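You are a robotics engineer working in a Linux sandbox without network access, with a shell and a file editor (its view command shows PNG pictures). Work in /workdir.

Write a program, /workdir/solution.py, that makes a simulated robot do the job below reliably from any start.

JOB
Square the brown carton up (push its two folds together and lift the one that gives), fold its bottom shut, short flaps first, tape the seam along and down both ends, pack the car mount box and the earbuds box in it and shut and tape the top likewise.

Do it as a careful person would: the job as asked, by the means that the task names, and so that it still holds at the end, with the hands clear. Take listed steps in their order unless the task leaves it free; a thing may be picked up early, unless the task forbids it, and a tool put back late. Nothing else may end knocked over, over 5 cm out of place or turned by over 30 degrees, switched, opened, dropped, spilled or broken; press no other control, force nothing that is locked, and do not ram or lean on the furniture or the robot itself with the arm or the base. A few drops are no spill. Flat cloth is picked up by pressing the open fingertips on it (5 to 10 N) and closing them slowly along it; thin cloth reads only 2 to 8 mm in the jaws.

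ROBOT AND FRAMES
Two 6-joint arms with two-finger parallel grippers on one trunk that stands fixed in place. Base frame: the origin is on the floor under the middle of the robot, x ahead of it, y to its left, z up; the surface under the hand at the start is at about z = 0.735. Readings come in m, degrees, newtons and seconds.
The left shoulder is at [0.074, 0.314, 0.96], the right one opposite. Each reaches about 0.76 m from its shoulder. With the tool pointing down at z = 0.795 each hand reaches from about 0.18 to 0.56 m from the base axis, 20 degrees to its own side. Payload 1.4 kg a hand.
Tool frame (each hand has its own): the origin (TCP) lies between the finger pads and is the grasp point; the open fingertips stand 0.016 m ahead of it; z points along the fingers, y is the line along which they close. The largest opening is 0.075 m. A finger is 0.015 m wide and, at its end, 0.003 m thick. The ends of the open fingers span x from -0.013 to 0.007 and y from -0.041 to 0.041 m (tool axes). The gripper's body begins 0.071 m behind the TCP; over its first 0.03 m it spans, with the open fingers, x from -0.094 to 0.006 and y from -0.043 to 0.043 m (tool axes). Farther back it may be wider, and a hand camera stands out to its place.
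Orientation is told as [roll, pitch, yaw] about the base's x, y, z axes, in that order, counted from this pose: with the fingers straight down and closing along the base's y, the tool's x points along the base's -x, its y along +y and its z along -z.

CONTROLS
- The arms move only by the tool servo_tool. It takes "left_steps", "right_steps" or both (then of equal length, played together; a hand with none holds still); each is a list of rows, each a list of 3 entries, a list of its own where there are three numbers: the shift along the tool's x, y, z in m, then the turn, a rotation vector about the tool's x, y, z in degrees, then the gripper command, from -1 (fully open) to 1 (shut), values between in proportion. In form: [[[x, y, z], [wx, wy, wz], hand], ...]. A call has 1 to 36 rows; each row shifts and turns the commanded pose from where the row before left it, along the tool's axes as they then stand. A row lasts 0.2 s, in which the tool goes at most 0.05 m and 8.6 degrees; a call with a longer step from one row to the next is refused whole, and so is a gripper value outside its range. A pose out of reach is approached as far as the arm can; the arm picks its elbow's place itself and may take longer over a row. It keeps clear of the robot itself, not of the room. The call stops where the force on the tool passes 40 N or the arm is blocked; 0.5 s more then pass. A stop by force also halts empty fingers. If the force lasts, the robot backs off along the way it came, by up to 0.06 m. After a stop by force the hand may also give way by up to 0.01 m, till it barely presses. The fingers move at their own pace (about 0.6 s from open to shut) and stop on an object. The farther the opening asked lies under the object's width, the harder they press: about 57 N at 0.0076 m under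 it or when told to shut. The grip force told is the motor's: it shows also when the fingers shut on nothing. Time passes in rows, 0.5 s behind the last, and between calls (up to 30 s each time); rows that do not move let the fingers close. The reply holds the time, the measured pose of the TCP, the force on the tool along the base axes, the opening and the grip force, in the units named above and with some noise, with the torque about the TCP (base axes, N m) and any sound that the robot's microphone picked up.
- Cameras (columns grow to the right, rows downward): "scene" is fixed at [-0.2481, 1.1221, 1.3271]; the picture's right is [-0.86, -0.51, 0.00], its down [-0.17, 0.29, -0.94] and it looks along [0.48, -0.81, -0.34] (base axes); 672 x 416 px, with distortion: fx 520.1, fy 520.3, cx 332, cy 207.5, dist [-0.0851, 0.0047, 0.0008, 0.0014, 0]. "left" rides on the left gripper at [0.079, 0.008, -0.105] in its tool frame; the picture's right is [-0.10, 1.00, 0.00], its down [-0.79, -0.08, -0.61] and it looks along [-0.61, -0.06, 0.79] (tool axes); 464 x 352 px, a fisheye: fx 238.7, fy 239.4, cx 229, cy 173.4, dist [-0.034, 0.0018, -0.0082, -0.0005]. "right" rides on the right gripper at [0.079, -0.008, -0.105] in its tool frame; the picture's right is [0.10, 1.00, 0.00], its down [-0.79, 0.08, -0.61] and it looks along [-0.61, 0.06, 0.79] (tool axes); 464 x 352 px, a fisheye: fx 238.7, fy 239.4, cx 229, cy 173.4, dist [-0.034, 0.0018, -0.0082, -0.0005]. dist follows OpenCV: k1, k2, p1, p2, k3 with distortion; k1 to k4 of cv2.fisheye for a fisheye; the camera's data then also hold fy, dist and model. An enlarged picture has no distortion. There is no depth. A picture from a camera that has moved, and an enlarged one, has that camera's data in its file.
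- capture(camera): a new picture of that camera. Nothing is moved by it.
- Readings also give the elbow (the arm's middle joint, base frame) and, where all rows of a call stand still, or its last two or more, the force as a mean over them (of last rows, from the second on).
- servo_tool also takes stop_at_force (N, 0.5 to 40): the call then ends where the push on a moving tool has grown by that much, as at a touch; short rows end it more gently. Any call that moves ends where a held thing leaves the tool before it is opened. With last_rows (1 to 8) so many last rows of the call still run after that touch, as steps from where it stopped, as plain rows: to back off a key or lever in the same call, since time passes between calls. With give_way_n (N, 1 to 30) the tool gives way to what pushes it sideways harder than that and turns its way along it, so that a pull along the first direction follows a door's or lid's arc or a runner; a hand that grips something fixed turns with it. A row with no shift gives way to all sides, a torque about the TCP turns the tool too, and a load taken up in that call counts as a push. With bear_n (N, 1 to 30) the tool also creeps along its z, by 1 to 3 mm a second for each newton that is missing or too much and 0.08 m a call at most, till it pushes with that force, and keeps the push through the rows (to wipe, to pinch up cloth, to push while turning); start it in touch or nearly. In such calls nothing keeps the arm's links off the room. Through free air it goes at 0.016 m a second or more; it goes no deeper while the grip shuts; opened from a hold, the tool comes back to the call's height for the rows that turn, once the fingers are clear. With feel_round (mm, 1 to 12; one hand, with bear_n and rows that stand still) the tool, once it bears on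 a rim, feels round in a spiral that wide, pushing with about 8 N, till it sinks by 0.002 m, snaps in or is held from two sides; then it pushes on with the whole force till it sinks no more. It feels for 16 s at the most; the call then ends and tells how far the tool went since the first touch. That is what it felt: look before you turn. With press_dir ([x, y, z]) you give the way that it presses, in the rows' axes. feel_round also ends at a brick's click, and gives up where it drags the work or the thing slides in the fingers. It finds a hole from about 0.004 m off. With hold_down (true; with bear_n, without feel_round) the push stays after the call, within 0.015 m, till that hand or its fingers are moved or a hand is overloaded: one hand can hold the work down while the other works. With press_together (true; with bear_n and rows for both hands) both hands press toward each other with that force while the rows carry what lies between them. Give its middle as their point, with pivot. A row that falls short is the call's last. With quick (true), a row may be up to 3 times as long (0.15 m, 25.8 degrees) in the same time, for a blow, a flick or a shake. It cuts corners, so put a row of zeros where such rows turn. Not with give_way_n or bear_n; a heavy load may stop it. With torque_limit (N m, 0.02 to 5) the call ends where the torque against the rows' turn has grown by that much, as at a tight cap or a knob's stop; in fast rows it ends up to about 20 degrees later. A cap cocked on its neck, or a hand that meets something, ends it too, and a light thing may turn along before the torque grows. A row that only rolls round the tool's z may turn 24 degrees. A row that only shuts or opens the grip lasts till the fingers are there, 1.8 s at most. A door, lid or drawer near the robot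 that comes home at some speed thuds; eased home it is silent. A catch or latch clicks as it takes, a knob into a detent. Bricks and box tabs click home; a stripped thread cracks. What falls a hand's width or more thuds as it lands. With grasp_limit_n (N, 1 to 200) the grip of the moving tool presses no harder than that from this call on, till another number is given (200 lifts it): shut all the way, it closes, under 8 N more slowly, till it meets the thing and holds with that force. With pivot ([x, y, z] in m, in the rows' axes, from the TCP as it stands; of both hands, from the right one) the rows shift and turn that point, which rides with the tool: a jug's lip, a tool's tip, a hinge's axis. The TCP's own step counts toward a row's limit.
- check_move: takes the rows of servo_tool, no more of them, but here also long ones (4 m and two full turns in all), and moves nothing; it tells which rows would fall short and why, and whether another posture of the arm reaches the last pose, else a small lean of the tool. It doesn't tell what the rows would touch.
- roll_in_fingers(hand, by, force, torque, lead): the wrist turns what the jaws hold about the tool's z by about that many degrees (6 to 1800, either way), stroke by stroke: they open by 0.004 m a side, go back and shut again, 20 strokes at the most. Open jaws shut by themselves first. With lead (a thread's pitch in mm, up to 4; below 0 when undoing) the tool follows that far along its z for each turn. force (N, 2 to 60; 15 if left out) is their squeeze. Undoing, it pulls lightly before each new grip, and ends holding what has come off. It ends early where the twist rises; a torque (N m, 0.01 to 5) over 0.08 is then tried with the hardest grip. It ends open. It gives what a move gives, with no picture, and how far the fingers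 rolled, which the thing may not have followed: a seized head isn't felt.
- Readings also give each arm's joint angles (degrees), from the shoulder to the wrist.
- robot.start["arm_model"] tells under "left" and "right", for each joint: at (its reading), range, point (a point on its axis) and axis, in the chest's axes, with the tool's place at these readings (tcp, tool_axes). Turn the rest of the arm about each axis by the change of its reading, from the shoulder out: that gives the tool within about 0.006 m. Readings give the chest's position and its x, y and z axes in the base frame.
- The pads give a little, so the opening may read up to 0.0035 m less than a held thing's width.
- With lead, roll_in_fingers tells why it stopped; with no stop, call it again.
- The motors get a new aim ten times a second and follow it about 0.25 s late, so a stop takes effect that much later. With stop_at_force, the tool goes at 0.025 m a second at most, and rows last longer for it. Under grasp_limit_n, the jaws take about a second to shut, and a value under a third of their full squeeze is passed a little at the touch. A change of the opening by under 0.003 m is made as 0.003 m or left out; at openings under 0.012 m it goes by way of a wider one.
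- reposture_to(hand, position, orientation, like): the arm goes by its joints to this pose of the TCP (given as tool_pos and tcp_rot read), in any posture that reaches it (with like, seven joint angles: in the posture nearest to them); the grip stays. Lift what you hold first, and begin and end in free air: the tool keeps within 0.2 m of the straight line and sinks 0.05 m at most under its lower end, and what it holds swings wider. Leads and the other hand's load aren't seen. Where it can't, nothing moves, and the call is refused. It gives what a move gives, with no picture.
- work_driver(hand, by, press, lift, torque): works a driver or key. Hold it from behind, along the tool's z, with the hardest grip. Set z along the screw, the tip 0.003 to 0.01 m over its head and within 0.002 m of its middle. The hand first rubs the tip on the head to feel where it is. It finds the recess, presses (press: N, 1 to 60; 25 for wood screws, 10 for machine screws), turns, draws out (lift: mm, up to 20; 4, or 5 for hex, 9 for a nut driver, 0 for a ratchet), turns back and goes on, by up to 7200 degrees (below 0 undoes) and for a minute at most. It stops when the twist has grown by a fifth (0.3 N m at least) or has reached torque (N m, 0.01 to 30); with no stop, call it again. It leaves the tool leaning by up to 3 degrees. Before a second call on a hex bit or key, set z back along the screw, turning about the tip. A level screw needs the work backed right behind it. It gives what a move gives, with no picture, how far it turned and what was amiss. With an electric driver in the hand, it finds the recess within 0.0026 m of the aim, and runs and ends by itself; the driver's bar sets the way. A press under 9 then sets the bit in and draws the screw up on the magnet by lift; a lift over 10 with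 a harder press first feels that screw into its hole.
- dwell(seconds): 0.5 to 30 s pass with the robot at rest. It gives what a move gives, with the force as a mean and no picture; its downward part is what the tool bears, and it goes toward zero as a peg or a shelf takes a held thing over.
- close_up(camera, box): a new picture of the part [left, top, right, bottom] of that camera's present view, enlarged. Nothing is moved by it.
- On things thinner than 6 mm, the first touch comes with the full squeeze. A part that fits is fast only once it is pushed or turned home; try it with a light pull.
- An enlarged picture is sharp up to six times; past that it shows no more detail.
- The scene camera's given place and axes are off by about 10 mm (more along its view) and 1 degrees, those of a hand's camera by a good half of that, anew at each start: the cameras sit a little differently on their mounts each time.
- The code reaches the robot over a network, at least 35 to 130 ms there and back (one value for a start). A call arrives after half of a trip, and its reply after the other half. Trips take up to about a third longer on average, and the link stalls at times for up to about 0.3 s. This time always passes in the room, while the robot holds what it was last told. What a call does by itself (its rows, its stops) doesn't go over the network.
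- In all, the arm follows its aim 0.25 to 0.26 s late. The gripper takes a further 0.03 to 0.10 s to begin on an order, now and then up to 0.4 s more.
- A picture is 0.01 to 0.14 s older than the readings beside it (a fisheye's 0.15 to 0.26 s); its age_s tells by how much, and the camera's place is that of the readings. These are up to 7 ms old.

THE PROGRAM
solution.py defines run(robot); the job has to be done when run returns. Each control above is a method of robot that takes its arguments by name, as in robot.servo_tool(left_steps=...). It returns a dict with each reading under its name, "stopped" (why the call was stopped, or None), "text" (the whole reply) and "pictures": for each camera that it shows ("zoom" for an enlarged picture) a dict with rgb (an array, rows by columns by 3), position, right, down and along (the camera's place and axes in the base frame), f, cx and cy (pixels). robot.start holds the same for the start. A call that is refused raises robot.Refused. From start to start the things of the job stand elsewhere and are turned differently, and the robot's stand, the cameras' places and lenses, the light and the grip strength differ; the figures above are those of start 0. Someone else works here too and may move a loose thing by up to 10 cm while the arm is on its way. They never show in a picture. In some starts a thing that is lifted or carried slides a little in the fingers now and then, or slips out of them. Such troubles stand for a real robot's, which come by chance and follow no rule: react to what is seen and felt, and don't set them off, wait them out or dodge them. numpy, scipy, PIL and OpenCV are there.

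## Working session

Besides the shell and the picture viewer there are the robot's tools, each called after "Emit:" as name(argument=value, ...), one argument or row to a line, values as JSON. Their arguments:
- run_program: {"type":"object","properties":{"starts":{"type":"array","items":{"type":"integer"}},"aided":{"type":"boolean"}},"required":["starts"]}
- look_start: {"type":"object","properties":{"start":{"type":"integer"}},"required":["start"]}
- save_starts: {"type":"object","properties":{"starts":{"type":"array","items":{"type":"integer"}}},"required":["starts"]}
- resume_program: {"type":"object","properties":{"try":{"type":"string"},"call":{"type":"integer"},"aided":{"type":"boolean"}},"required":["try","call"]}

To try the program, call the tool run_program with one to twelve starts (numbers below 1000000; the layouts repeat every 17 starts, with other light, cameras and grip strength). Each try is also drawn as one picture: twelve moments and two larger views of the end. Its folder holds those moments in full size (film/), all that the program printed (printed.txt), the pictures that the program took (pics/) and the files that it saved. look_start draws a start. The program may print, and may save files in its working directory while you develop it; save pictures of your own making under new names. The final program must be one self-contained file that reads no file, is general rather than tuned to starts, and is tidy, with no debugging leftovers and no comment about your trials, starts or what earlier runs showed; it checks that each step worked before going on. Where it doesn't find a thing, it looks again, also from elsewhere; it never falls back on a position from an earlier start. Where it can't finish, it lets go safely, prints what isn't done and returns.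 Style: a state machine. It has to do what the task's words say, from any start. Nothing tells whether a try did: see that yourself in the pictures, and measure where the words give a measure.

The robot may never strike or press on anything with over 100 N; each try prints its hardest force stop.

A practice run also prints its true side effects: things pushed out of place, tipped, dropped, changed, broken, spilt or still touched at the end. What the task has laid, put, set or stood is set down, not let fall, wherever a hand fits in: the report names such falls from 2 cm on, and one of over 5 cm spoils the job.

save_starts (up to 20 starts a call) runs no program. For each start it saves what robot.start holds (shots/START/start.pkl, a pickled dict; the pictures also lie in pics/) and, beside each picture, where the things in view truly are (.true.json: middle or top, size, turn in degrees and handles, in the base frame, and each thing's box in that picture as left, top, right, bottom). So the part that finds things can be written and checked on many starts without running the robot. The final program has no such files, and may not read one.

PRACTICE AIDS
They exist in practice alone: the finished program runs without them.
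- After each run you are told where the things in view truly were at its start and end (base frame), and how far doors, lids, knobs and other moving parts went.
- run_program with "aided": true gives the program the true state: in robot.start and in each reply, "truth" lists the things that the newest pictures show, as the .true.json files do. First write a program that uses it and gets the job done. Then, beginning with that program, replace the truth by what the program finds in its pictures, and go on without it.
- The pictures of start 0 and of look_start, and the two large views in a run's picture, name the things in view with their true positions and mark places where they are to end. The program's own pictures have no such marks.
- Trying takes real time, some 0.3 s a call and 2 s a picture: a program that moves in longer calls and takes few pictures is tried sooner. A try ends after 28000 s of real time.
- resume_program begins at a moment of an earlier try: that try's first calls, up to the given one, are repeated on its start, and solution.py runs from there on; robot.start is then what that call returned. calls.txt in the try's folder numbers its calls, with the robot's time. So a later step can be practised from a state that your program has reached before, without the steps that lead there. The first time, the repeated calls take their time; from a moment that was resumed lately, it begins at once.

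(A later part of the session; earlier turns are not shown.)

```bash
cd /workdir; sed -n 130,345p p/20_see.py; cat p/30_eyes.py; cat src/dry.py; cat src/vt.py; cat st.sh show.sh brief.sh tr.sh
```

```text
        self.features = np.dstack([rgb[..., 0] / total, rgb[..., 2] / total, np.log(total)])

    def project(self, points, pose=None):
        eye, axes, zoom = pose or (self.eye, self.axes, self.zoom)
        x, y, z = ((np.atleast_2d(points) - eye) @ axes).T
        radius = np.hypot(x, y) + 1e-12
        angle = np.minimum(np.arctan2(radius, z), 1.3)
        scale = zoom * angle * np.polyval([*self.lens['dist'][::-1], 1], angle ** 2) / radius
        return np.stack([self.lens['cx'] + self.lens['f'] * x * scale,
                         self.lens['cy'] + self.lens['fy'] * y * scale], 1)

    def hide(self, points, margin=4):
        """Marks the outline of a part of the robot as not to be trusted."""
        points = points[(points - self.eye) @ self.axes[:, 2] > .01]
        if len(points) > 2:
            hull = cv2.convexHull(self.project(points).round().astype(np.int32))
            cv2.fillConvexPoly(self.hidden, hull, 1)
            cv2.polylines(self.hidden, [hull], True, 1, 2 * margin)

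    def covered(self, blocks):
        """The mask of the trusted pixels in which these blocks show."""
        mask = np.zeros_like(self.hidden)
        for block in blocks:
            corners = block.centre + grid(ZERO, (1, 1, 1), (1, 1, 1)) * block.half @ block.axes.T
            cv2.fillConvexPoly(mask, cv2.convexHull(self.project(corners).round().astype(np.int32)), 1)
        return mask > self.hidden

    def pattern(self, mask):
        """The masked pixels, each against those around it, which glare and shade leave much the same."""
        weight = np.float32(mask)

        def around(values, size):
            return cv2.GaussianBlur(values * weight, (0, 0), size) / (cv2.GaussianBlur(weight, (0, 0), size) + 1e-6)

        detail = np.dstack([(around(self.features[..., k], 1) - around(self.features[..., k], 8)) / grain
                            for k, grain in enumerate((.01, .01, .03))])
        return unit((detail / np.sqrt(around((detail ** 2).sum(2), 8) + 1)[..., None])[mask].ravel())

    def sample(self, pixels):
        """The features at these pixels, and whether they can be trusted."""
        x, y = np.float32(pixels[..., 0]), np.float32(pixels[..., 1])
        hidden = cv2.remap(self.hidden, x, y, cv2.INTER_NEAREST, borderValue=1)
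        return cv2.remap(self.features, x, y, cv2.INTER_LINEAR, borderMode=cv2.BORDER_REPLICATE), hidden == 0

    def look_at(self, points):
        """As sample, for an array of rows of points in space."""
        flat = points.reshape(-1, 3)
        pixels = np.where(((flat - self.eye) @ self.axes[:, 2])[:, None] > 0, self.project(flat), -9)
        return self.sample(pixels.reshape(*points.shape[:2], 2))

    def edges(self, blocks, reach, spacing=.008, inner=True):
        """Looks up to `reach` pixels across each visible edge of the blocks for it in the picture."""
        owners, places, runs = edge_points(blocks, spacing)
        points = placed(blocks, owners, places)
        rays = points - self.eye
        depth = np.linalg.norm(rays, axis=1)
        aside = np.cross(rays, stacked(blocks)[1][owners, :, runs])
        aside *= (.8 * depth / self.lens['f'] / (np.linalg.norm(aside, axis=1) + 1e-9))[:, None]
        a, face_a, depth_a = first_hit(blocks, self.eye, rays - aside)
        b, face_b, depth_b = first_hit(blocks, self.eye, rays + aside)
        names = np.array([block.colour for block in blocks] + ['table'])
        tints = np.array([COLOURS[name] for name in names])
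        change = tints[b] - tints[a]
        contrast = np.linalg.norm(change, axis=1)
        rim = (names[a] == 'board') * 1.0 * (b < 0) - (names[b] == 'board') * 1.0 * (a < 0)
        crease = inner & (names[a] == 'card') & (names[b] == 'card') & (abs((face_a * face_b).sum(1)) < .8)
        own = ((a == owners) & (abs(depth_a - 1) < .03)) | ((b == owners) & (abs(depth_b - 1) < .03))
        front = np.minimum(depth_a, depth_b) > .97
        keep = own & front & ((contrast > .03) | (rim != 0) | crease) & (rays @ self.axes[:, 2] > .25 * depth)
        if not keep.any():
            return None
        weights = np.c_[change / (contrast ** 2 + 1e-9)[:, None], rim / .4 + crease / .5][keep]
        points, runs = points[keep], stacked(blocks)[1][owners, :, runs][keep]
        pixels = self.project(points)
        normals = (self.project(points + runs * 1e-3) - pixels) @ [[0, 1], [-1, 0]]
        normals *= np.sign(((self.project(points + aside[keep]) - pixels) * normals).sum(1))[:, None]
        normals /= np.linalg.norm(normals, axis=1)[:, None] + 1e-12
        steps = np.arange(-reach - 2, reach + 3)
        features, trusted = self.sample(pixels[:, None] + normals[:, None] * steps[:, None])
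        profile = np.einsum('nsk,nk->ns', features, weights)
        rise = profile[:, 3:] + profile[:, 2:-1] - profile[:, 1:-2] - profile[:, :-3]
        rise = np.where(crease[keep, None], abs(rise), rise) / 1.4
        rise *= trusted[:, 3:] & trusted[:, :-3]
        middle = steps[1:-2] + .5
        best = (np.minimum(rise, 1 + rise / 20) * (1 - .4 * (middle / (reach + 1)) ** 2))[:, 1:-1].argmax(1) + 1
        rows = np.arange(len(best))
        low, top, high = rise[rows, best - 1], rise[rows, best], rise[rows, best + 1]
        shift = middle[best] + np.clip((high - low) / (2 * np.maximum(2 * top - low - high, 1e-6)), -1, 1)
        seen = trusted[:, reach + 2]
        return Edges(owners[keep][seen], places[keep][seen], normals[seen],
                     (pixels + normals * shift[:, None])[seen], np.clip(top * 2.5 - .4, 0, 1)[seen], shift[seen])


Edges = namedtuple('Edges', 'owners places normals found strength shift')


def linear(function, x, units):
    """A function's value at x, and its slopes per unit of each number."""
    value = function(x)
    return value, np.array([function(x + step) - value for step in np.diag(units / 100)]).T * 100


def fit(views, build, poses, guess, spread, reaches, start=None, extra=lambda x: [], **options):
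    """The numbers x for which the blocks build(x), seen from poses(x), lie best on the views' edges.
    `spread` tells how far off each number of the guess may be; extra(x) are other misses, in their
    own spreads. Also gives the last edges found."""
    guess, spread = np.array(guess, float), np.array(spread, float)
    x = np.array(guess if start is None else start)
    for reach in reaches:
        blocks, found = build(x), []
        for view, pose in zip(views, poses(x)):
            view.eye, view.axes, view.zoom = pose
            found.append(view.edges(blocks, reach, **options))

        def misses(x):
            blocks = build(x)
            return np.concatenate([[]] + [
                ((view.project(placed(blocks, e.owners, e.places), pose) - e.found) * e.normals).sum(1)
                for view, pose, e in zip(views, poses(x), found) if e])

        def doubts(x):
            return np.r_[(x - guess) / spread, extra(x)]

        strength = np.concatenate([[]] + [e.strength for e in found if e])
        (miss, slopes), (doubt, leanings) = linear(misses, x, spread), linear(doubts, x, spread)
        step = np.zeros(len(x))
        for scale in np.geomspace(max(reach / 1.5, .8), max(reach / 8, .6), 6):
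            weight = strength / (1 + ((miss + slopes @ step) / scale) ** 2) ** 2 / max(reach, 3) ** 2
            step = -np.linalg.solve(slopes.T * weight @ slopes + leanings.T @ leanings,
                                    slopes.T * weight @ miss + leanings.T @ doubt)
        x += step * spread
    return x, found


def likeness(features, colours):
    """How near the features are to these colours; the strong red may be paled by a glint."""
    tint, wanted = features[..., :2] - 1 / 3, np.array(colours) - 1 / 3
    full = np.linalg.norm(wanted, axis=-1) + 1e-9
    share = np.clip((tint * wanted).sum(-1) / full ** 2, np.where(full > .27, .4, 1), 1)
    return np.exp(-((tint - share[..., None] * wanted) ** 2).sum(-1) / np.clip(.7 * full, .03, .045) ** 2)


def moved(points, places):
    """The points for each of the places (x, y, yaw) of the thing that they belong to."""
    x, y, z = points.T
    c, s = cos(places[:, 2:]), sin(places[:, 2:])
    return np.stack([places[:, :1] + c * x - s * y, places[:, 1:2] + s * x + c * y, z + 0 * c], -1)


def grid(middle, spans, steps):
    axes = [m + np.arange(-span, span + step / 2, step) for m, span, step in zip(middle, spans, steps)]
    return np.stack(np.meshgrid(*axes), -1).reshape(-1, len(axes))


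def coloured(views, blocks, places):
    """How well the pictures show the blocks' colours with the thing at each of these places."""
    owners, spots, _ = edge_points(blocks, max(block.half.max() for block in blocks) / 3)
    points, tints = placed(blocks, owners, spots * .85), np.array([COLOURS[block.colour] for block in blocks])
    bare = (tints[first_hit(blocks, UP * 9, points - UP * 9)[0]] == tints[owners]).all(1)
    chosen = np.nonzero(bare)[0][np.linspace(0, bare.sum() - 1, 70).astype(int)]
    points, colours, scores = points[chosen], tints[owners[chosen]], []
    for some in np.array_split(places, len(places) // 5000 + 1):
        seen = [view.look_at(moved(points, some)) for view in views]
        scores.append(sum(((likeness(features, colours) - .3) * trusted).mean(1) for features, trusted in seen))
    return np.concatenate(scores) / len(views) / .7


def find_print(view, box, places, foot):
    """The place (x, y, yaw), at or near one of those given, where the view shows the print of a box
    with its foot at this height best, and how well."""
    light = np.float32([list(map(int, row)) for row in box.print + box.print[::-1]])
    cells = grid(UP * (foot + box.size[2]), np.r_[light.shape[::-1], 1] * .002 - .002, [.004] * 3)
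    around = np.float32(np.exp(-((cells[:, None] - cells) ** 2).sum(2) / 2 / .008 ** 2))
    around /= around.sum(0)

    def scores(places):
        features, trusted = view.look_at(moved(cells, places))

        def detail(values, grain):
            """Each cell against those around it, which glare and shade leave much the same."""
            values = (values - (values * trusted) @ around / (trusted @ around + 1e-6)) * trusted
            return values / np.sqrt(values ** 2 @ around + grain ** 2)

        seen, wanted = detail(features[..., 2], .045), detail(light.ravel(), .55)
        match = (seen * wanted).mean(1) / np.sqrt(np.maximum((seen ** 2).mean(1), .3) * (wanted ** 2).mean(1) + 1e-6)
        tint = (likeness(features, box.colour) * trusted).mean(1)
        return match * np.minimum(1, tint / .15) * np.minimum(1, trusted.mean(1) / .7)

    rough, found = np.concatenate([scores(some) for some in np.array_split(places, len(places) // 500 + 1)]), []
    for _ in range(4):
        place = places[rough.argmax()]
        rough[(abs(places - place) < (.009, .009, 20)).all(1)] = -1
        for step in vec((.0015, .0015, 3), (.0005, .0005, 1)):
            near = grid(place, step * 2, step)
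            score = scores(near)
            place = near[score.argmax()]
        found.append((place, score.max()))
    return max(found, key=lambda match: match[1])


def visible(views, points, blocks):
    """The features of the points, as often as a view shows them past the blocks."""
    seen = []
    for view in views:
        (features,), (trusted,) = view.look_at(points[None])
        seen.append(features[trusted & (first_hit(blocks, view.eye, points - view.eye)[2] > .99)])
    return np.concatenate(seen)


def support(found, slack=2.5):
    """The share of the edges in view that the pictures show where they should be, and the weight
    of that evidence."""
    shown = np.concatenate([[]] + [(e.strength > .3) & (abs(e.shift) < slack) for e in found if e])
    return shown.sum() / (len(shown) + 8), (shown - .4).sum()


# ---------------------------------------------------------------- the hand cameras

FINGER = vec((-.008, 0, .016), (.006, 0, .016), (-.008, .003, .016), (.006, .003, .016), (-.014, 0, .011),
             (-.088, 0, -.057), (.006, 0, -.07), (.006, .031, -.058), (-.088, .029, -.057), (-.04, .017, -.012))
TIP_MARKS = vec((.0037, -.0398, .015), (.0037, .0398, .015))   # the open tips as the camera sees them
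PALM = vec(*itertools.product((-.096, -.05, .008), (-.07, 0, .07), (-.058, -.1)))
BALL = vec(*(unit(v) for v in itertools.product((-1, 0, 1), repeat=3) if any(v)))


class Eyes:
    """Takes pictures with the hand cameras and learns from them how the arms truly stand."""

    def __init__(self, body):
        self.body = body
        self.told, self.mount, self.grey = {}, {}, {}
        for arm in body.arms:
            view, (p, R) = View(body.robot.start['pictures'][arm.name]), arm.read_pose
            self.told[arm] = self.mount[arm] = R.T @ (view.eye - p), R.T @ view.axes, 1.0
            self.grey[arm] = np.ones(3)

    def take(self, arm):
        view = View(self.body.note(self.body.robot.capture(camera=arm.name))['pictures'][arm.name])
        place, axes, _ = self.told[arm]
        tool = view.axes @ axes.T
        view.arm, view.joints = arm, {other: other.read_joints for other in self.body.arms}
        view.joints[arm] = arm.told_joints(view.eye - tool @ place, tool)
        view.openings = {other: other.opening for other in self.body.arms}
        return self.place(view)

    def place(self, view):
        """Gives a view the camera's true pose and colours, and hides the robot in it."""
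        view.eye, view.axes, view.zoom = self.camera(
            view, view.arm.offset, view.arm.shift, self.mount[view.arm])
        view.balance(self.grey[view.arm])
        view.uncover()
        view.hidden[262:] = 1
        for arm, q in view.joints.items():
            p, R, joints, _ = arm.chain(q + arm.offset)
            for side in (-1, 1):
                view.hide(p + ((FINGER + Y * view.openings[arm] / 2) * vec(1, side, 1)) @ R.T)
            view.hide(p + PALM @ R.T)
            if arm is not view.arm:
                view.hide(p + np.r_[BALL * .03 + vec(.087, 0, -.116), BALL * .04 + vec(-.044, 0, -.12)] @ R.T)
                for a, b in zip(joints, [*joints[1:], p + R @ vec(-.044, 0, -.1)]):
                    view.hide(np.r_[a + BALL * .055, b + BALL * .055])
        return view

    @staticmethod
    def camera(view, offset, shift, mount):
        p, R = view.arm.fk(view.joints[view.arm] + offset)
        return p - view.arm.shift + shift + R @ mount[0], R @ mount[1], mount[2]

    def learn_grey(self, views):
        """The colour that the board has in each camera."""
        points = grid((.45, -.2, BOARD_TOP), (.13, .36, 0), (.02, .02, 1))[None]
        for arm in self.body.arms:
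            self.grey[arm] = np.ones(3)
            seen = [self.place(view).look_at(points) for view in views if view.arm is arm]
            red, blue = np.concatenate([features[trusted][:, :2] for features, trusted in seen]).T
            plain = red - blue < np.percentile(red - blue, 20) + .04
            red, blue = np.median(red[plain]), np.median(blue[plain])
            self.grey[arm] = vec(red, 1 - red - blue, blue)

    def find_tips(self, views):
        """The pixels of the two open fingertips, which stay dark while the rest changes."""
        light, tips = np.median([view.rgb.sum(2) for view in views], 0), []
        for x, y in views[0].project(TIP_MARKS, self.told[views[0].arm]).round().astype(int):
            patch = cv2.resize(light[y - 32:y + 32, x - 32:x + 32], None, fx=4, fy=4)
            parts = ndimage.label(patch < (np.percentile(patch, 3) + np.median(patch)) / 2)[0]
            rows, columns = np.nonzero(parts == np.bincount(parts[-1], parts[-1] > 0).argmax())
            top = rows < rows.min() + 24
            tips.append(vec(columns[top].mean(), rows[top].mean()) / 4 - .375 + (x - 32, y - 32))
        return np.array(tips)

    def calibrate(self, views):
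        """Fits the arms' errors and the places of carton and board to views of those two.
        Gives the two places and the share of their edges that the poorest views show."""
        own = {arm: [view for view in views if view.arm is arm] for arm in self.body.arms}
        tips = {arm: self.find_tips(own[arm]) for arm in own}
        self.learn_grey(views)
        views = [self.place(view) for view in views]
        places = grid((.44, -.15, -50), (.2, .26, 85), (.02, .02, 10))
        flat = places[coloured(views, flat_blocks(0, 0, 0), places).argmax()]

        def errors(x):
            return {arm: (e[:6], e[6:9], (eye + axes @ e[9:12], axes @ turn(e[12:15]), .992 + e[15]))
                    for (arm, (eye, axes, _)), e in zip(self.told.items(), x[:32].reshape(2, 16))}

        def tip_misses(x):
            return np.ravel([own[arm][0].project(TIP_MARKS, mount) - tips[arm]
                             for arm, (_, _, mount) in errors(x).items()]) / .6

        def poses(x):
            known = errors(x)
            return [self.camera(view, *known[view.arm]) for view in views]

        def build(x):
            return flat_blocks(*x[32:35]) + (board_blocks(*x[35:]) if len(x) > 35 else [])

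        def adopt(x):
            for arm, (offset, shift, mount) in errors(x).items():
                arm.calibrate(offset, shift)
                self.mount[arm] = mount
            for view in views:
                self.place(view)

        spread = np.r_[[.5, .5, .5, 3, 3, 3, .012, .012, .012, .004, .004, .008, .6, .6, .6, .007] * 2,
                       .1, .1, 20]
        guess = np.r_[np.zeros(32), flat]
        x = fit(views, build, poses, guess, spread, (34, 26, 20, 14, 10, 6, 4),
                extra=tip_misses, inner=False)[0]
        adopt(x)
        board = self.find_board(views)
        x, found = fit(views, build, poses, np.r_[guess, board], np.r_[spread, .1, .1, 20], (10, 7, 5, 3, 3),
                       start=np.r_[x, board], extra=tip_misses, inner=False)
        adopt(x)
        quality = np.percentile([support([e])[0] for e in found], 20)
        return self.oriented(views, x[32:35]), x[35:], quality

    @staticmethod
    def find_board(views):
        """The board is darker than the table all round its rim."""
        along = np.linspace(-.9, .9, 12)
        rim = np.concatenate([np.roll(np.c_[along, 0 * along + side], k, 1) for side in (-1, 1) for k in (0, 1)])
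        places, score = grid((.46, -.2, 0), (.15, .22, 2), (.008, .008, 2)), 0
        for view in views:
            (inner, seen), (outer, seen_too) = (
                view.look_at(moved(np.c_[rim * (vec(.23, .49) + out), 0 * rim[:, 0] + BOARD_TOP], places))
                for out in (-.009, .009))
            plain = likeness(inner, COLOURS['board']) * likeness(outer, COLOURS['table']) * seen * seen_too
            score += (np.clip(outer[..., 2] - inner[..., 2], -.1, .25) * plain).sum(1)
        return places[score.argmax()]

    @staticmethod
    def oriented(views, flat):
        """The flat carton's place with the yaw that puts its short upper wall where the slots say."""
        lines = grid((-.035, 0, BOARD_TOP + .011), (.012, .115, 0), (.002, .01, 1))
        lines = lines[abs(lines[:, 1]) > .06]
        places, dark = np.array([flat, flat + vec(0, 0, 180)]), 0
        for view in views:
            features, trusted = view.look_at(moved(lines, places))
            light, seen = features[..., 2].reshape(2, -1, 13), trusted.reshape(2, -1, 13).all(2)
            dark += ((np.median(light, 2) - light.min(2)) * seen).sum(1)
        x, y, yaw = places[dark.argmax()]
        return vec(x, y, wrap(yaw + 90) - 90)

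    @staticmethod
    def locate_box(views, box, foot, guess, spans):
        """Finds an upright box with its foot at this height. Gives its place and how well it shows."""
        spots = grid((*guess[:2], foot + box.size[2]), (*spans[:2], 0), [.004] * 3)
        patch, best = grid(ZERO, (.02, .02, 0), [.01] * 3), (guess, 0)
        for view in views:
            features, trusted = view.look_at(patch[:, None] + spots)
            tint = (likeness(features, box.colour) * trusted).sum(0) / (trusted.sum(0) + 2)
            places = [(*spots[k, :2], yaw) for k in np.argsort(-tint)[:260] if tint[k] > .12 for yaw in range(0, 360, 12)]
            if places and best[1] < .8:
                best = max(best, find_print(view, box, np.array(places), foot), key=lambda match: match[1])
        return best

    @staticmethod
    def locate(views, build, guess, spread, spans):
        """Finds the thing build(x, y, yaw, ...) up to `spans` from the guess.
        Gives its numbers and the share of its edges that the views show."""
        guess, poses = np.array(guess, float), [(view.eye, view.axes, view.zoom) for view in views]
        places = grid(guess[:3], spans, (.01, .01, 10))
        score = coloured(views, build(0, 0, 0, *guess[3:]), places)
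        results, best = [(0, 0, guess)], guess[:3]
        for count in range(40):
            near = max(1, .3 / min(norm(view.eye - block.centre) for view in views for block in build(*best, *guess[3:])))
            x, found = fit(views, lambda x: build(*x), lambda x: poses, np.r_[best, guess[3:]],
                           [.02, .02, 12, *spread], np.int32(vec(13, 9, 6, 4, 4) * near))
            if coloured(views, build(0, 0, 0, *x[3:]), x[None, :3])[0] > 0:
                results.append((*support(found, 2.5 * near), x))
            quality, _, x = max(results, key=lambda result: result[1])
            if quality > (.88 if count < 12 else .55):
                break
            score[(abs(places - best) < (.025, .025, 25)).all(1)] = -9
            best = places[score.argmax()]
        return x, quality
"""kinematic dry run: margins of every planned point"""
import glob,pickle,types,sys,os
for f in sorted(glob.glob('/workdir/p/[0-9]*.py')): exec(open(f).read())
np.set_printoptions(precision=3,suppress=True,linewidth=220)
ST=pickle.load(open('/workdir/shots/0/start.pkl','rb'))
LOG=[];angles=lambda R:Rotation.from_matrix(R @ TOOL_DOWN).as_euler('xyz', degrees=True)
_j=Arm.joints
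def where():
    f=sys._getframe(2)
    while f and (f.f_code.co_name in('move','fly','leg','duration','<listcomp>','<genexpr>','<dictcomp>','joints','play','insist','reach','grip','max') ): f=f.f_back
    return '%s:%d'%(f.f_code.co_name,f.f_lineno)
def joints(s,g):
    LOG.append((s.ease(g),s.name[0],where(),g.p.round(3),angles(g.R).round(),_j(s,g).round()));return _j(s,g)
Arm.joints=joints
def play(s,plans,**o):
    for a,pl in plans.items():
        a.q,a.lead,a.grip=pl[-1];a.read_joints=a.q.copy();a.opening=(1-a.grip)/2*.075
        if o.get('grasp_limit_n') and a.grip==SHUT: a.opening=s.width
    s.time+=len(pl)*.2+.7;s.sounds+='rip'
Body.play=play;Body.wait=lambda s,t:setattr(s,'time',s.time+t)
def make(carton,board=(.45,-.08,0)):
    job=Job(types.SimpleNamespace(start=ST));job.board=vec(*board);job.bench=vec(.435,-.01,0);job.carton=carton;job.right.wall=board[1]-.6
    job.eyes.take=lambda a:types.SimpleNamespace(covered=lambda b:0,pattern=lambda m:0)
    job.match=lambda st,sp:(1,st[0]);job.holds=lambda n:True;job.check_hold=lambda a:None;job.taped=lambda *a:True
    def spot(name,v,g,s): job.body.width=.023 if name==GUN else .054;return np.array(g)
    job.spot=spot;job.places={GUN:GUN_REST.copy(),'car mount box':vec(.4,.3,10),'earbuds box':vec(.3,.42,30)};job.gun_home=vec(.36,-.55,10)
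    for a in job.arms: a.q=vec(*REST);a.read_joints=a.q.copy()
    return job
def worst(job,state):
    del LOG[:]
    try: getattr(job,state)()
    except Trouble as t: print('T',t,end=' ')
    return min([l for l in LOG if 'find_c' not in l[2]],key=lambda l:l[0])
def table(state,near,far=UNFOLDED,standing=True,xs=(.37,.40,.43,.46),ys=(-.08,-.04,0,.04,.08),yaw=-90):
    print(state,'ys',ys)
    for x in xs:
        W=[worst(make(Carton(x,y,yaw,90,standing,near,far)),state) for y in ys]
        print(' x %.3f'%x,' '.join('%4.0f %s %-22s'%w[:3] for w in W))
import glob,json,pickle,base64,sys,time
for f in sorted(glob.glob('/workdir/p/[0-9]*.py')): exec(open(f).read())
np.set_printoptions(precision=3,suppress=True,linewidth=220)
def draw(v,blocks,sc=2,reach=3,rows=None):
    im=cv2.resize(np.ascontiguousarray(v.lens['rgb'][...,::-1]),None,fx=sc,fy=sc,interpolation=cv2.INTER_CUBIC)
    h=cv2.resize(v.hidden,None,fx=sc,fy=sc,interpolation=0)>0; im[h]=im[h]//2+np.uint8([60,0,0])
    e=v.edges(blocks,reach)
    if e:
        P=v.project(placed(blocks,e.owners,e.places))
        for p,s,d in zip(P,e.strength,e.shift): cv2.circle(im,tuple(np.int32(((p+.5)*sc-.5)*4)),3 if sc<2 else 5,(0,255,0) if s>.3 and abs(d)<1 else (0,255,255) if s>.3 else (0,0,255),-1,shift=2)
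    return im[:int(rows*sc)] if rows else im
def mont(ims,cols,fn='/workdir/v/a.png'):
    H,W=max(i.shape[0] for i in ims),max(i.shape[1] for i in ims)
    ims=[cv2.copyMakeBorder(i,0,H-i.shape[0],0,W-i.shape[1],0) for i in ims]; ims+=[ims[0]*0]*(-len(ims)%cols)
    cv2.imwrite(fn,np.vstack([np.hstack(ims[i:i+cols]) for i in range(0,len(ims),cols)]))
def things(L): return {t['name'].replace('brown carton ',''):t for t in L}
import types,os
exec(open('/workdir/p/dev.py').read())
def load(run,call=1e9):
    """Job as it stood at the last state entry before this call, and {call: View}"""
    d=sorted(glob.glob(f'/workdir/runs/{run}*'))[0]; L=pickle.load(open(d+'/states.pkl','rb')); S=[s for s in L if s['call']<=call and s['call']>0]; S=S[-1] if S else L[0]
    st=pickle.load(open('/workdir/shots/0/start.pkl','rb')); job=Job(types.SimpleNamespace(start=st)); load_job(job,S['job']); V={}
    for s in pickle.load(open(d+'/shots.pkl','rb')):
        v=View({**s['lens'],'rgb':cv2.imdecode(s['png'],1)}); v.arm=getattr(job,s['arm']); v.joints={getattr(job,k):q for k,q in s['joints'].items()}; v.openings={getattr(job,k):q for k,q in s['openings'].items()}
        v.truth=things(s['truth'] or []); v.call=s['call']; V[s['call']]=job.eyes.place(v)
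    return job,V
#!/bin/bash
# st.sh RUN : compact step log
grep -v "spot\|HEARD" runs/$1*/log.txt | sed -E 's/\(0, 0, 0, 0\)//; s/([[ -])0\./\1./g; s/\.([] ])/\1/g; s/  */ /g; s/\[ /[/g; s/ \]/]/g; s/ step //; s/TRUE //; s/ \{\}//; s/[0-9.]*s \[/T [/' | cut -c1-${2:-170}
#!/bin/bash
# show.sh RUNDIR [regex of trace states]
grep -v "  spot\|HEARD.*rip" runs/$1/log.txt | cut -c1-230
[ -n "$2" ] && grep -E " ($2):" runs/$1/trace.txt | sed 's/ rpy \[[^]]*\]//; s/\.\]/]/g; s/\. / /g; s/  */ /g' | cut -c1-150
true
#!/bin/bash
# brief.sh RUN : states and troubles of each start
for d in runs/$1_start*; do echo "## ${d#runs/}: $(grep -E '^== |^TROUBLE|^Not done|^STOPPED' $d/log.txt | sed -E 's/^== ([a-z_]*) t=[0-9]* call ([0-9]*)/\1:\2/; s/^TROUBLE t=[0-9]* call ([0-9]*) (.*)/[!\1 \2]/; s/fold_short_flaps/fs/; s/fold_long_flaps/fl/; s/ease_creases/ease/; s/place_flat/pf/;s/survey:0//;s/make_room:[0-9]*//; s/^Not done.*/GAVE UP/' | cut -c1-70 | tr '\n' ' ')"; done
#!/bin/bash
# tr.sh RUN FROM TO : trace lines and log lines between calls
awk -v a=$2 -v b=$3 '{n=substr($1,2)+0} n>=a&&n<=b' runs/$1/trace.txt | sed 's/ rpy \[[^]]*\]//; s/\.\]/]/g; s/\. / /g; s/  */ /g; s/ t=[0-9]*//; s/\[ /[/g; s/ \]/]/g; s/0\././g' | cut -c1-130
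awk -v a=$2 -v b=$3 '/see #/{n=substr($2,2)+0; if(n>=a&&n<=b)print}' runs/$1/log.txt | sed 's/ top \[[^]]*\]//; s/(0, 0, 0, 0)//; s/[0-9.]*s TRUE/T/' | cut -c1-140
```

```bash
cd /workdir; grep -h "TEXT" runs/09[0-5]*/log.txt | cut -c1-420 | sed -E 's/TEXT [0-9.]+ //' | sort | uniq -c | sort -rn | head -20; ./brief.sh 095
```

```text
      3 ['left hand out of reach, approached as far as the arm can: row 1 (row 1: the arm would meet the other arm; short by 0.005 m and 1.0 degrees)']
      2 ['the left forearm leant on something, up to 6 N']
      2 ['the left forearm leant on something, up to 5 N']
      2 ['left hand out of reach, approached as far as the arm can: row 2 (row 2: the arm would meet the other arm; short by 0.007 m and 0.0 degrees)']
      2 ['left hand out of reach, approached as far as the arm can: row 1 (row 1: the arm would meet the other arm; short by 0.022 m and 3.0 degrees)']
      2 ['left hand out of reach, approached as far as the arm can: row 1 (row 1: the arm would meet the other arm; short by 0.018 m and 2.0 degrees)']
      2 ['left hand out of reach, approached as far as the arm can: row 1 (row 1: the arm would meet the other arm; short by 0.003 m and 0.0 degrees)']
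      1 ['the left forearm leant on something, up to 7 N']
      1 ['right hand out of reach, approached as far as the arm can: row 4 (row 4: the arm would meet the other arm; short by 0.01 m and 1.0 degrees)']
      1 ['right hand out of reach, approached as far as the arm can: row 3 (row 3: the arm would meet the other arm; short by 0.008 m and 1.0 degrees)']
      1 ['right hand out of reach, approached as far as the arm can: row 3 (row 3: the arm would meet the other arm; short by 0.004 m and 0.0 degrees)']
      1 ['right hand out of reach, approached as far as the arm can: row 2 (row 2: the arm would meet the other arm; short by 0.008 m and 1.0 degrees)']
      1 ['right hand out of reach, approached as far as the arm can: row 1 (row 1: the arm would meet the other arm; short by 0.015 m and 0.0 degrees)']
      1 ['right hand out of reach, approached as far as the arm can: row 1 (row 1: the arm would meet the other arm; short by 0.007 m and 1.0 degrees)']
      1 ['left hand out of reach, approached as far as the arm can: row 8 (row 8: the arm would meet the other arm; short by 0.014 m and 0.0 degrees)']
      1 ['left hand out of reach, approached as far as the arm can: row 8 (row 8: the arm would meet the other arm; short by 0.013 m and 0.0 degrees)']
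      1 ['left hand out of reach, approached as far as the arm can: row 8 (row 8: the arm would meet the other arm; short by 0.01 m and 0.0 degrees)']
      1 ['left hand out of reach, approached as far as the arm can: row 8 (row 8: the arm would meet the other arm; short by 0.009 m and 0.0 degrees)']
      1 ['left hand out of reach, approached as far as the arm can: row 8 (row 8: the arm would meet the other arm; short by 0.004 m and 0.0 degrees)']
      1 ['left hand out of reach, approached as far as the arm can: row 6 (row 6: the arm would meet the other arm; short by 0.02 m and 5.0 degrees)']
## 095_start12:   pf:52 square:87 ease:102 tip_up:113 true_up:125 fs:134 fl:143 turn_gun:164 tape:183 spin:235 tape:256 turn_over:308 tip_up:316 pack:328 pack:360 fs:392 fs:407 fs:422 STOPPED 752.5 stopped in row 15 (right hand): the force on the tool pa fs:437 [!453 the short flaps do not go down] return_gun:460 GAVE UP end:479 
## 095_start14:   pf:52 square:71 ease:87 tip_up:98 true_up:110 fs:119 fl:128 turn_gun:149 tape:168 spin:220 tape:241 turn_over:293 tip_up:301 pack:313 pack:345 fs:377 fl:386 tape:408 spin:461 tape:482 return_gun:534 end:553 
## 095_start21:   pf:35 square:70 ease:85 tip_up:96 true_up:108 fs:117 fl:126 turn_gun:146 tape:165 spin:217 tape:238 turn_over:290 tip_up:298 pack:310 pack:342 fs:384 [!393 the short flaps do not go down] fs:403 [!412 the short flaps do not go down] fs:422 [!431 the short flaps do not go down] fs:441 [!450 the short flaps do not go down] return_gun:457 GAVE UP end:476 
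## 095_start22:   pf:52 square:71 ease:85 tip_up:96 true_up:108 fs:117 fs:133 [!133 the left hand does not reach [ 0.58 -0.02  1.02]] fs:143 [!143 the left hand does not reach [ 0.59 -0.02  1.02]] fs:153 [!153 the left hand does not reach [ 0.59 -0.02  1.02]] GAVE UP end:160 
## 095_start23:   pf:62 square:73 ease:88 tip_up:99 true_up:111 fs:120 fl:129 turn_gun:150 tape:169 spin:221 tape:242 turn_over:294 tip_up:302 pack:314 pack:346 fs:378 fl:387 tape:407 spin:459 tape:480 return_gun:532 end:551 
## 095_start25:   pf:52 square:63 ease:77 tip_up:88 true_up:100 fs:109 fl:118 turn_gun:138 tape:157 STOPPED 296.8 stopped in row 4 (right hand): the held thing left the t [!172 stopped in row 4 (right hand): the held thing left the tool; the tape:188 spin:242 tape:277 turn_over:329 tip_up:337 pack:349 pack:381 fs:413 fl:422 tape:443 [!488 a pose was out of reach] spin:500 tape:521 [!540 the tape gun has slid in the fingers] tape:567 STOPPED 943.9 stopped in row 16 (right hand): the held thing left the  [!585 stopped in row 16 (right hand): the held thing left the tool; th tape:601 [!614 the tape gun is not found] tape:630 [!643 the tape gun is not found] return_gun:650 [!659 the tape gun is not found] GAVE UP end:666 
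## 095_start28:   pf:52 square:63 ease:77 tip_up:88 true_up:100 fs:109 fl:118 turn_gun:139 tape:158 spin:210 tape:231 turn_over:283 tip_up:291 pack:303 pack:335 fs:367 fl:376 tape:399 spin:451 tape:472 return_gun:524 end:543 
## 095_start30:   pf:52 square:71 ease:86 tip_up:97 true_up:109 fs:118 fl:127 turn_gun:149 tape:195 spin:247 tape:289 [!345 the tape has not stuck] tape:361 turn_over:413 tip_up:421 pack:433 pack:465 fs:497 fl:506 tape:528 spin:580 tape:601 return_gun:653 end:672 
## 095_start32:   pf:52 square:71 STOPPED 110.7 stopped in row 1 (right hand): the force on the tool pas [!82 stopped in row 1 (right hand): the force on the tool passed its l pf:92 square:103 ease:115 tip_up:126 true_up:138 fs:147 fl:156 turn_gun:177 tape:196 spin:248 tape:269 turn_over:321 tip_up:329 pack:341 STOPPED 603.3 stopped in row 1 (left hand): the force on the tool pass [!354 stopped in row 1 (left hand): the force on the tool passed its l  STOPPED 621.0 stopped in row 1 (left hand): the force on the tool pass [!369 stopped in row 1 (left hand): the force on the tool passed its l  pack:393 [!412 the left hand is held up]  pack:430 pack:462 fs:494 fl:503 tape:523 spin:575 tape:596 return_gun:648 end:667 
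## 095_start35:   pf:52 square:63 ease:77 tip_up:88 true_up:100 fs:109 fl:118 turn_gun:140 tape:159 [!176 the tape gun has slid in the fingers] STOPPED 303.6 stopped in row 1 (right hand): the held thing left the t tape:203 [!216 the tape gun is not found] tape:232 [!245 the tape gun is not found] tape:261 [!274 the tape gun is not found] return_gun:281 [!290 the tape gun is not found] GAVE UP end:297 
## 095_start36:   pf:52 square:55 ease:70 tip_up:81 true_up:93 fs:102 fl:111 turn_gun:132 tape:151 spin:203 tape:224 STOPPED 424.6 stopped in row 5 (right hand): the held thing left the t [!242 stopped in row 5 (right hand): the held thing left the tool; the tape:258 [!271 the tape gun is not found] tape:287 [!300 the tape gun is not found] tape:316 [!329 the tape gun is not found] return_gun:336 [!345 the tape gun is not found] GAVE UP end:352 
## 095_start41:   pf:35 square:54 ease:69 tip_up:80 true_up:92 fs:101 fl:110 turn_gun:132 tape:151 spin:203 tape:224 turn_over:276 tip_up:284 pack:296 pack:328 fs:360 fl:369 tape:389 spin:441 tape:462 return_gun:515 end:534 
```

```bash
cd /workdir; ls runs/095_start25; cat runs/095_start25/printed.txt | head -30; ./tr.sh 095_start25 165 190; ./tr.sh 095_start36 236 246
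```

```text
calls.txt
film
film.png
log.txt
pics
printed.txt
shots.pkl
solution.py
states.pkl
trace.txt
#165 approach:1097 r n=1 p [.387 -.44 .831] err [-2 1 -2] rot [0 0 0] F [-1 -2 2] o .075 L4/0
#167 approach:1097 r n=1 p [.395 -.426 .802] err [-3 2 -3] rot [0 0 -0] F [1 -1 2] o .075 L3/0
#169 pick:1108 r n=4 p [.406 -.413 .769] err [-1 3 -1] rot [0 0 -0] F [-0 -1 2] o .075 L5/1
#170 pick:1109 r n=6 p [.407 -.413 .767] err [0 2 -3] rot [0 -0 -0] F [-1 -1 1] o .022 L4/0
#172 tape:1530 r n=4 p [.4 -.434 .887] err [10 6 17] rot [3 -4 -0] F [-0 -1 -0] o .000 L0/0
#173 lift_clear:1730 l n=1 p [.433 .02 .927] err [-0 0 -0] rot [0 -0 0] F [-1 1 5] o .045 L8/1
#174 lift_clear:1732 l n=4 p [.429 .05 .98] err [-4 2 -2] rot [1 1 0] F [-6 1 -3] o .045 L10/2
#175 lift_clear:1730 r n=1 p [.423 -.4 .875] err [-0 1 2] rot [0 0 0] F [0 1 -2] o .012 L8/1
#176 lift_clear:1732 r n=7 p [.408 -.419 .984] err [-1 -0 4] rot [0 -0 -0] F [1 0 -3] o .012 L6/1
#177 free_hands:1742 l n=17 p [.325 .302 .98] err [-4 3 4] rot [2 1 0] F [-0 0 -1] o .075 L2/1
#177 free_hands:1742 r n=17 p [.334 -.299 .975] err [-1 -0 1] rot [0 -0 0] F [-0 -1 -2] o .075 L0/1
#180 look:987 l n=9 p [.323 .163 1.133] err [0 0 -0] rot [-0 0 -0] F [-2 2 -3] o .075 L3/0
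#180 look:987 r n=9 p [.323 -.218 1.135] err [-0 2 2] rot [-0 0 -0] F [3 0 3] o .075 L2/0
#183 look:987 r n=6 p [.409 -.34 1.019] err [-3 -1 -1] rot [0 1 0] F [-4 3 -2] o .075 L3/0
#185 look:987 r n=4 p [.345 -.284 1.103] err [-0 -1 1] rot [0 -0 0] F [5 -0 3] o .075 L4/1
#187 look:987 r n=3 p [.235 -.269 1.13] err [-2 -1 -0] rot [-0 -0 -0] F [3 -0 4] o .075 L1/0
#189 tape:1522 l n=4 p [.433 .047 1.014] err [-0 -1 0] rot [0 -0 -0] F [-5 0 -3] o .070 L7/0
#190 tape:1523 l n=10 p [.432 .028 .917] err [-3 4 -5] rot [2 1 0] F [-0 1 19] o .044 L79/14
  see #182 q=0.89 (0.439 -0.026 yaw -85 sh 90 UP (53, 97, 53, 97)) T [ 0.439 -0.019  0.867] yaw -85 wall 90 {'kb': 54, 'kt': 1, 'fb': 54, 'l
#236 pick:1108 r n=4 p [.409 -.411 .768] err [-3 1 -2] rot [0 0 -0] F [-1 -0 2] o .075 L5/0
#237 pick:1109 r n=6 p [.41 -.411 .766] err [-2 0 -4] rot [0 0 -1] F [-0 -1 1] o .022 L5/1
#239 tape:1530 r n=4 p [.395 -.434 .872] err [0 2 2] rot [0 -0 -1] F [1 -1 -8] o .022 L29/5
#240 run_strip:1570 r n=16 p [.438 -.268 .928] err [-2 2 -2] rot [0 1 -0] F [3 -1 -4] o .022 L26/4
#242 roll:1563 r n=5 p [.452 -.158 .898] err [12 2 23] rot [0 -4 1] F [0 0 -1] o .000 L0/0
#243 lift_clear:1730 l n=1 p [.418 .059 .92] err [0 1 -1] rot [1 -0 0] F [-2 1 1] o .045 L6/0
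#244 lift_clear:1732 l n=5 p [.415 .085 .977] err [-1 1 -3] rot [1 -0 0] F [-1 0 -2] o .045 L12/2
#245 lift_clear:1730 r n=1 p [.474 -.308 1.016] err [0 0 0] rot [0 -0 -0] F [3 -0 -0] o .012 L2/0
#246 lift_clear:1732 r n=4 p [.433 -.323 1.048] err [-0 1 1] rot [-0 -0 0] F [1 0 -2] o .012 L6/0
```

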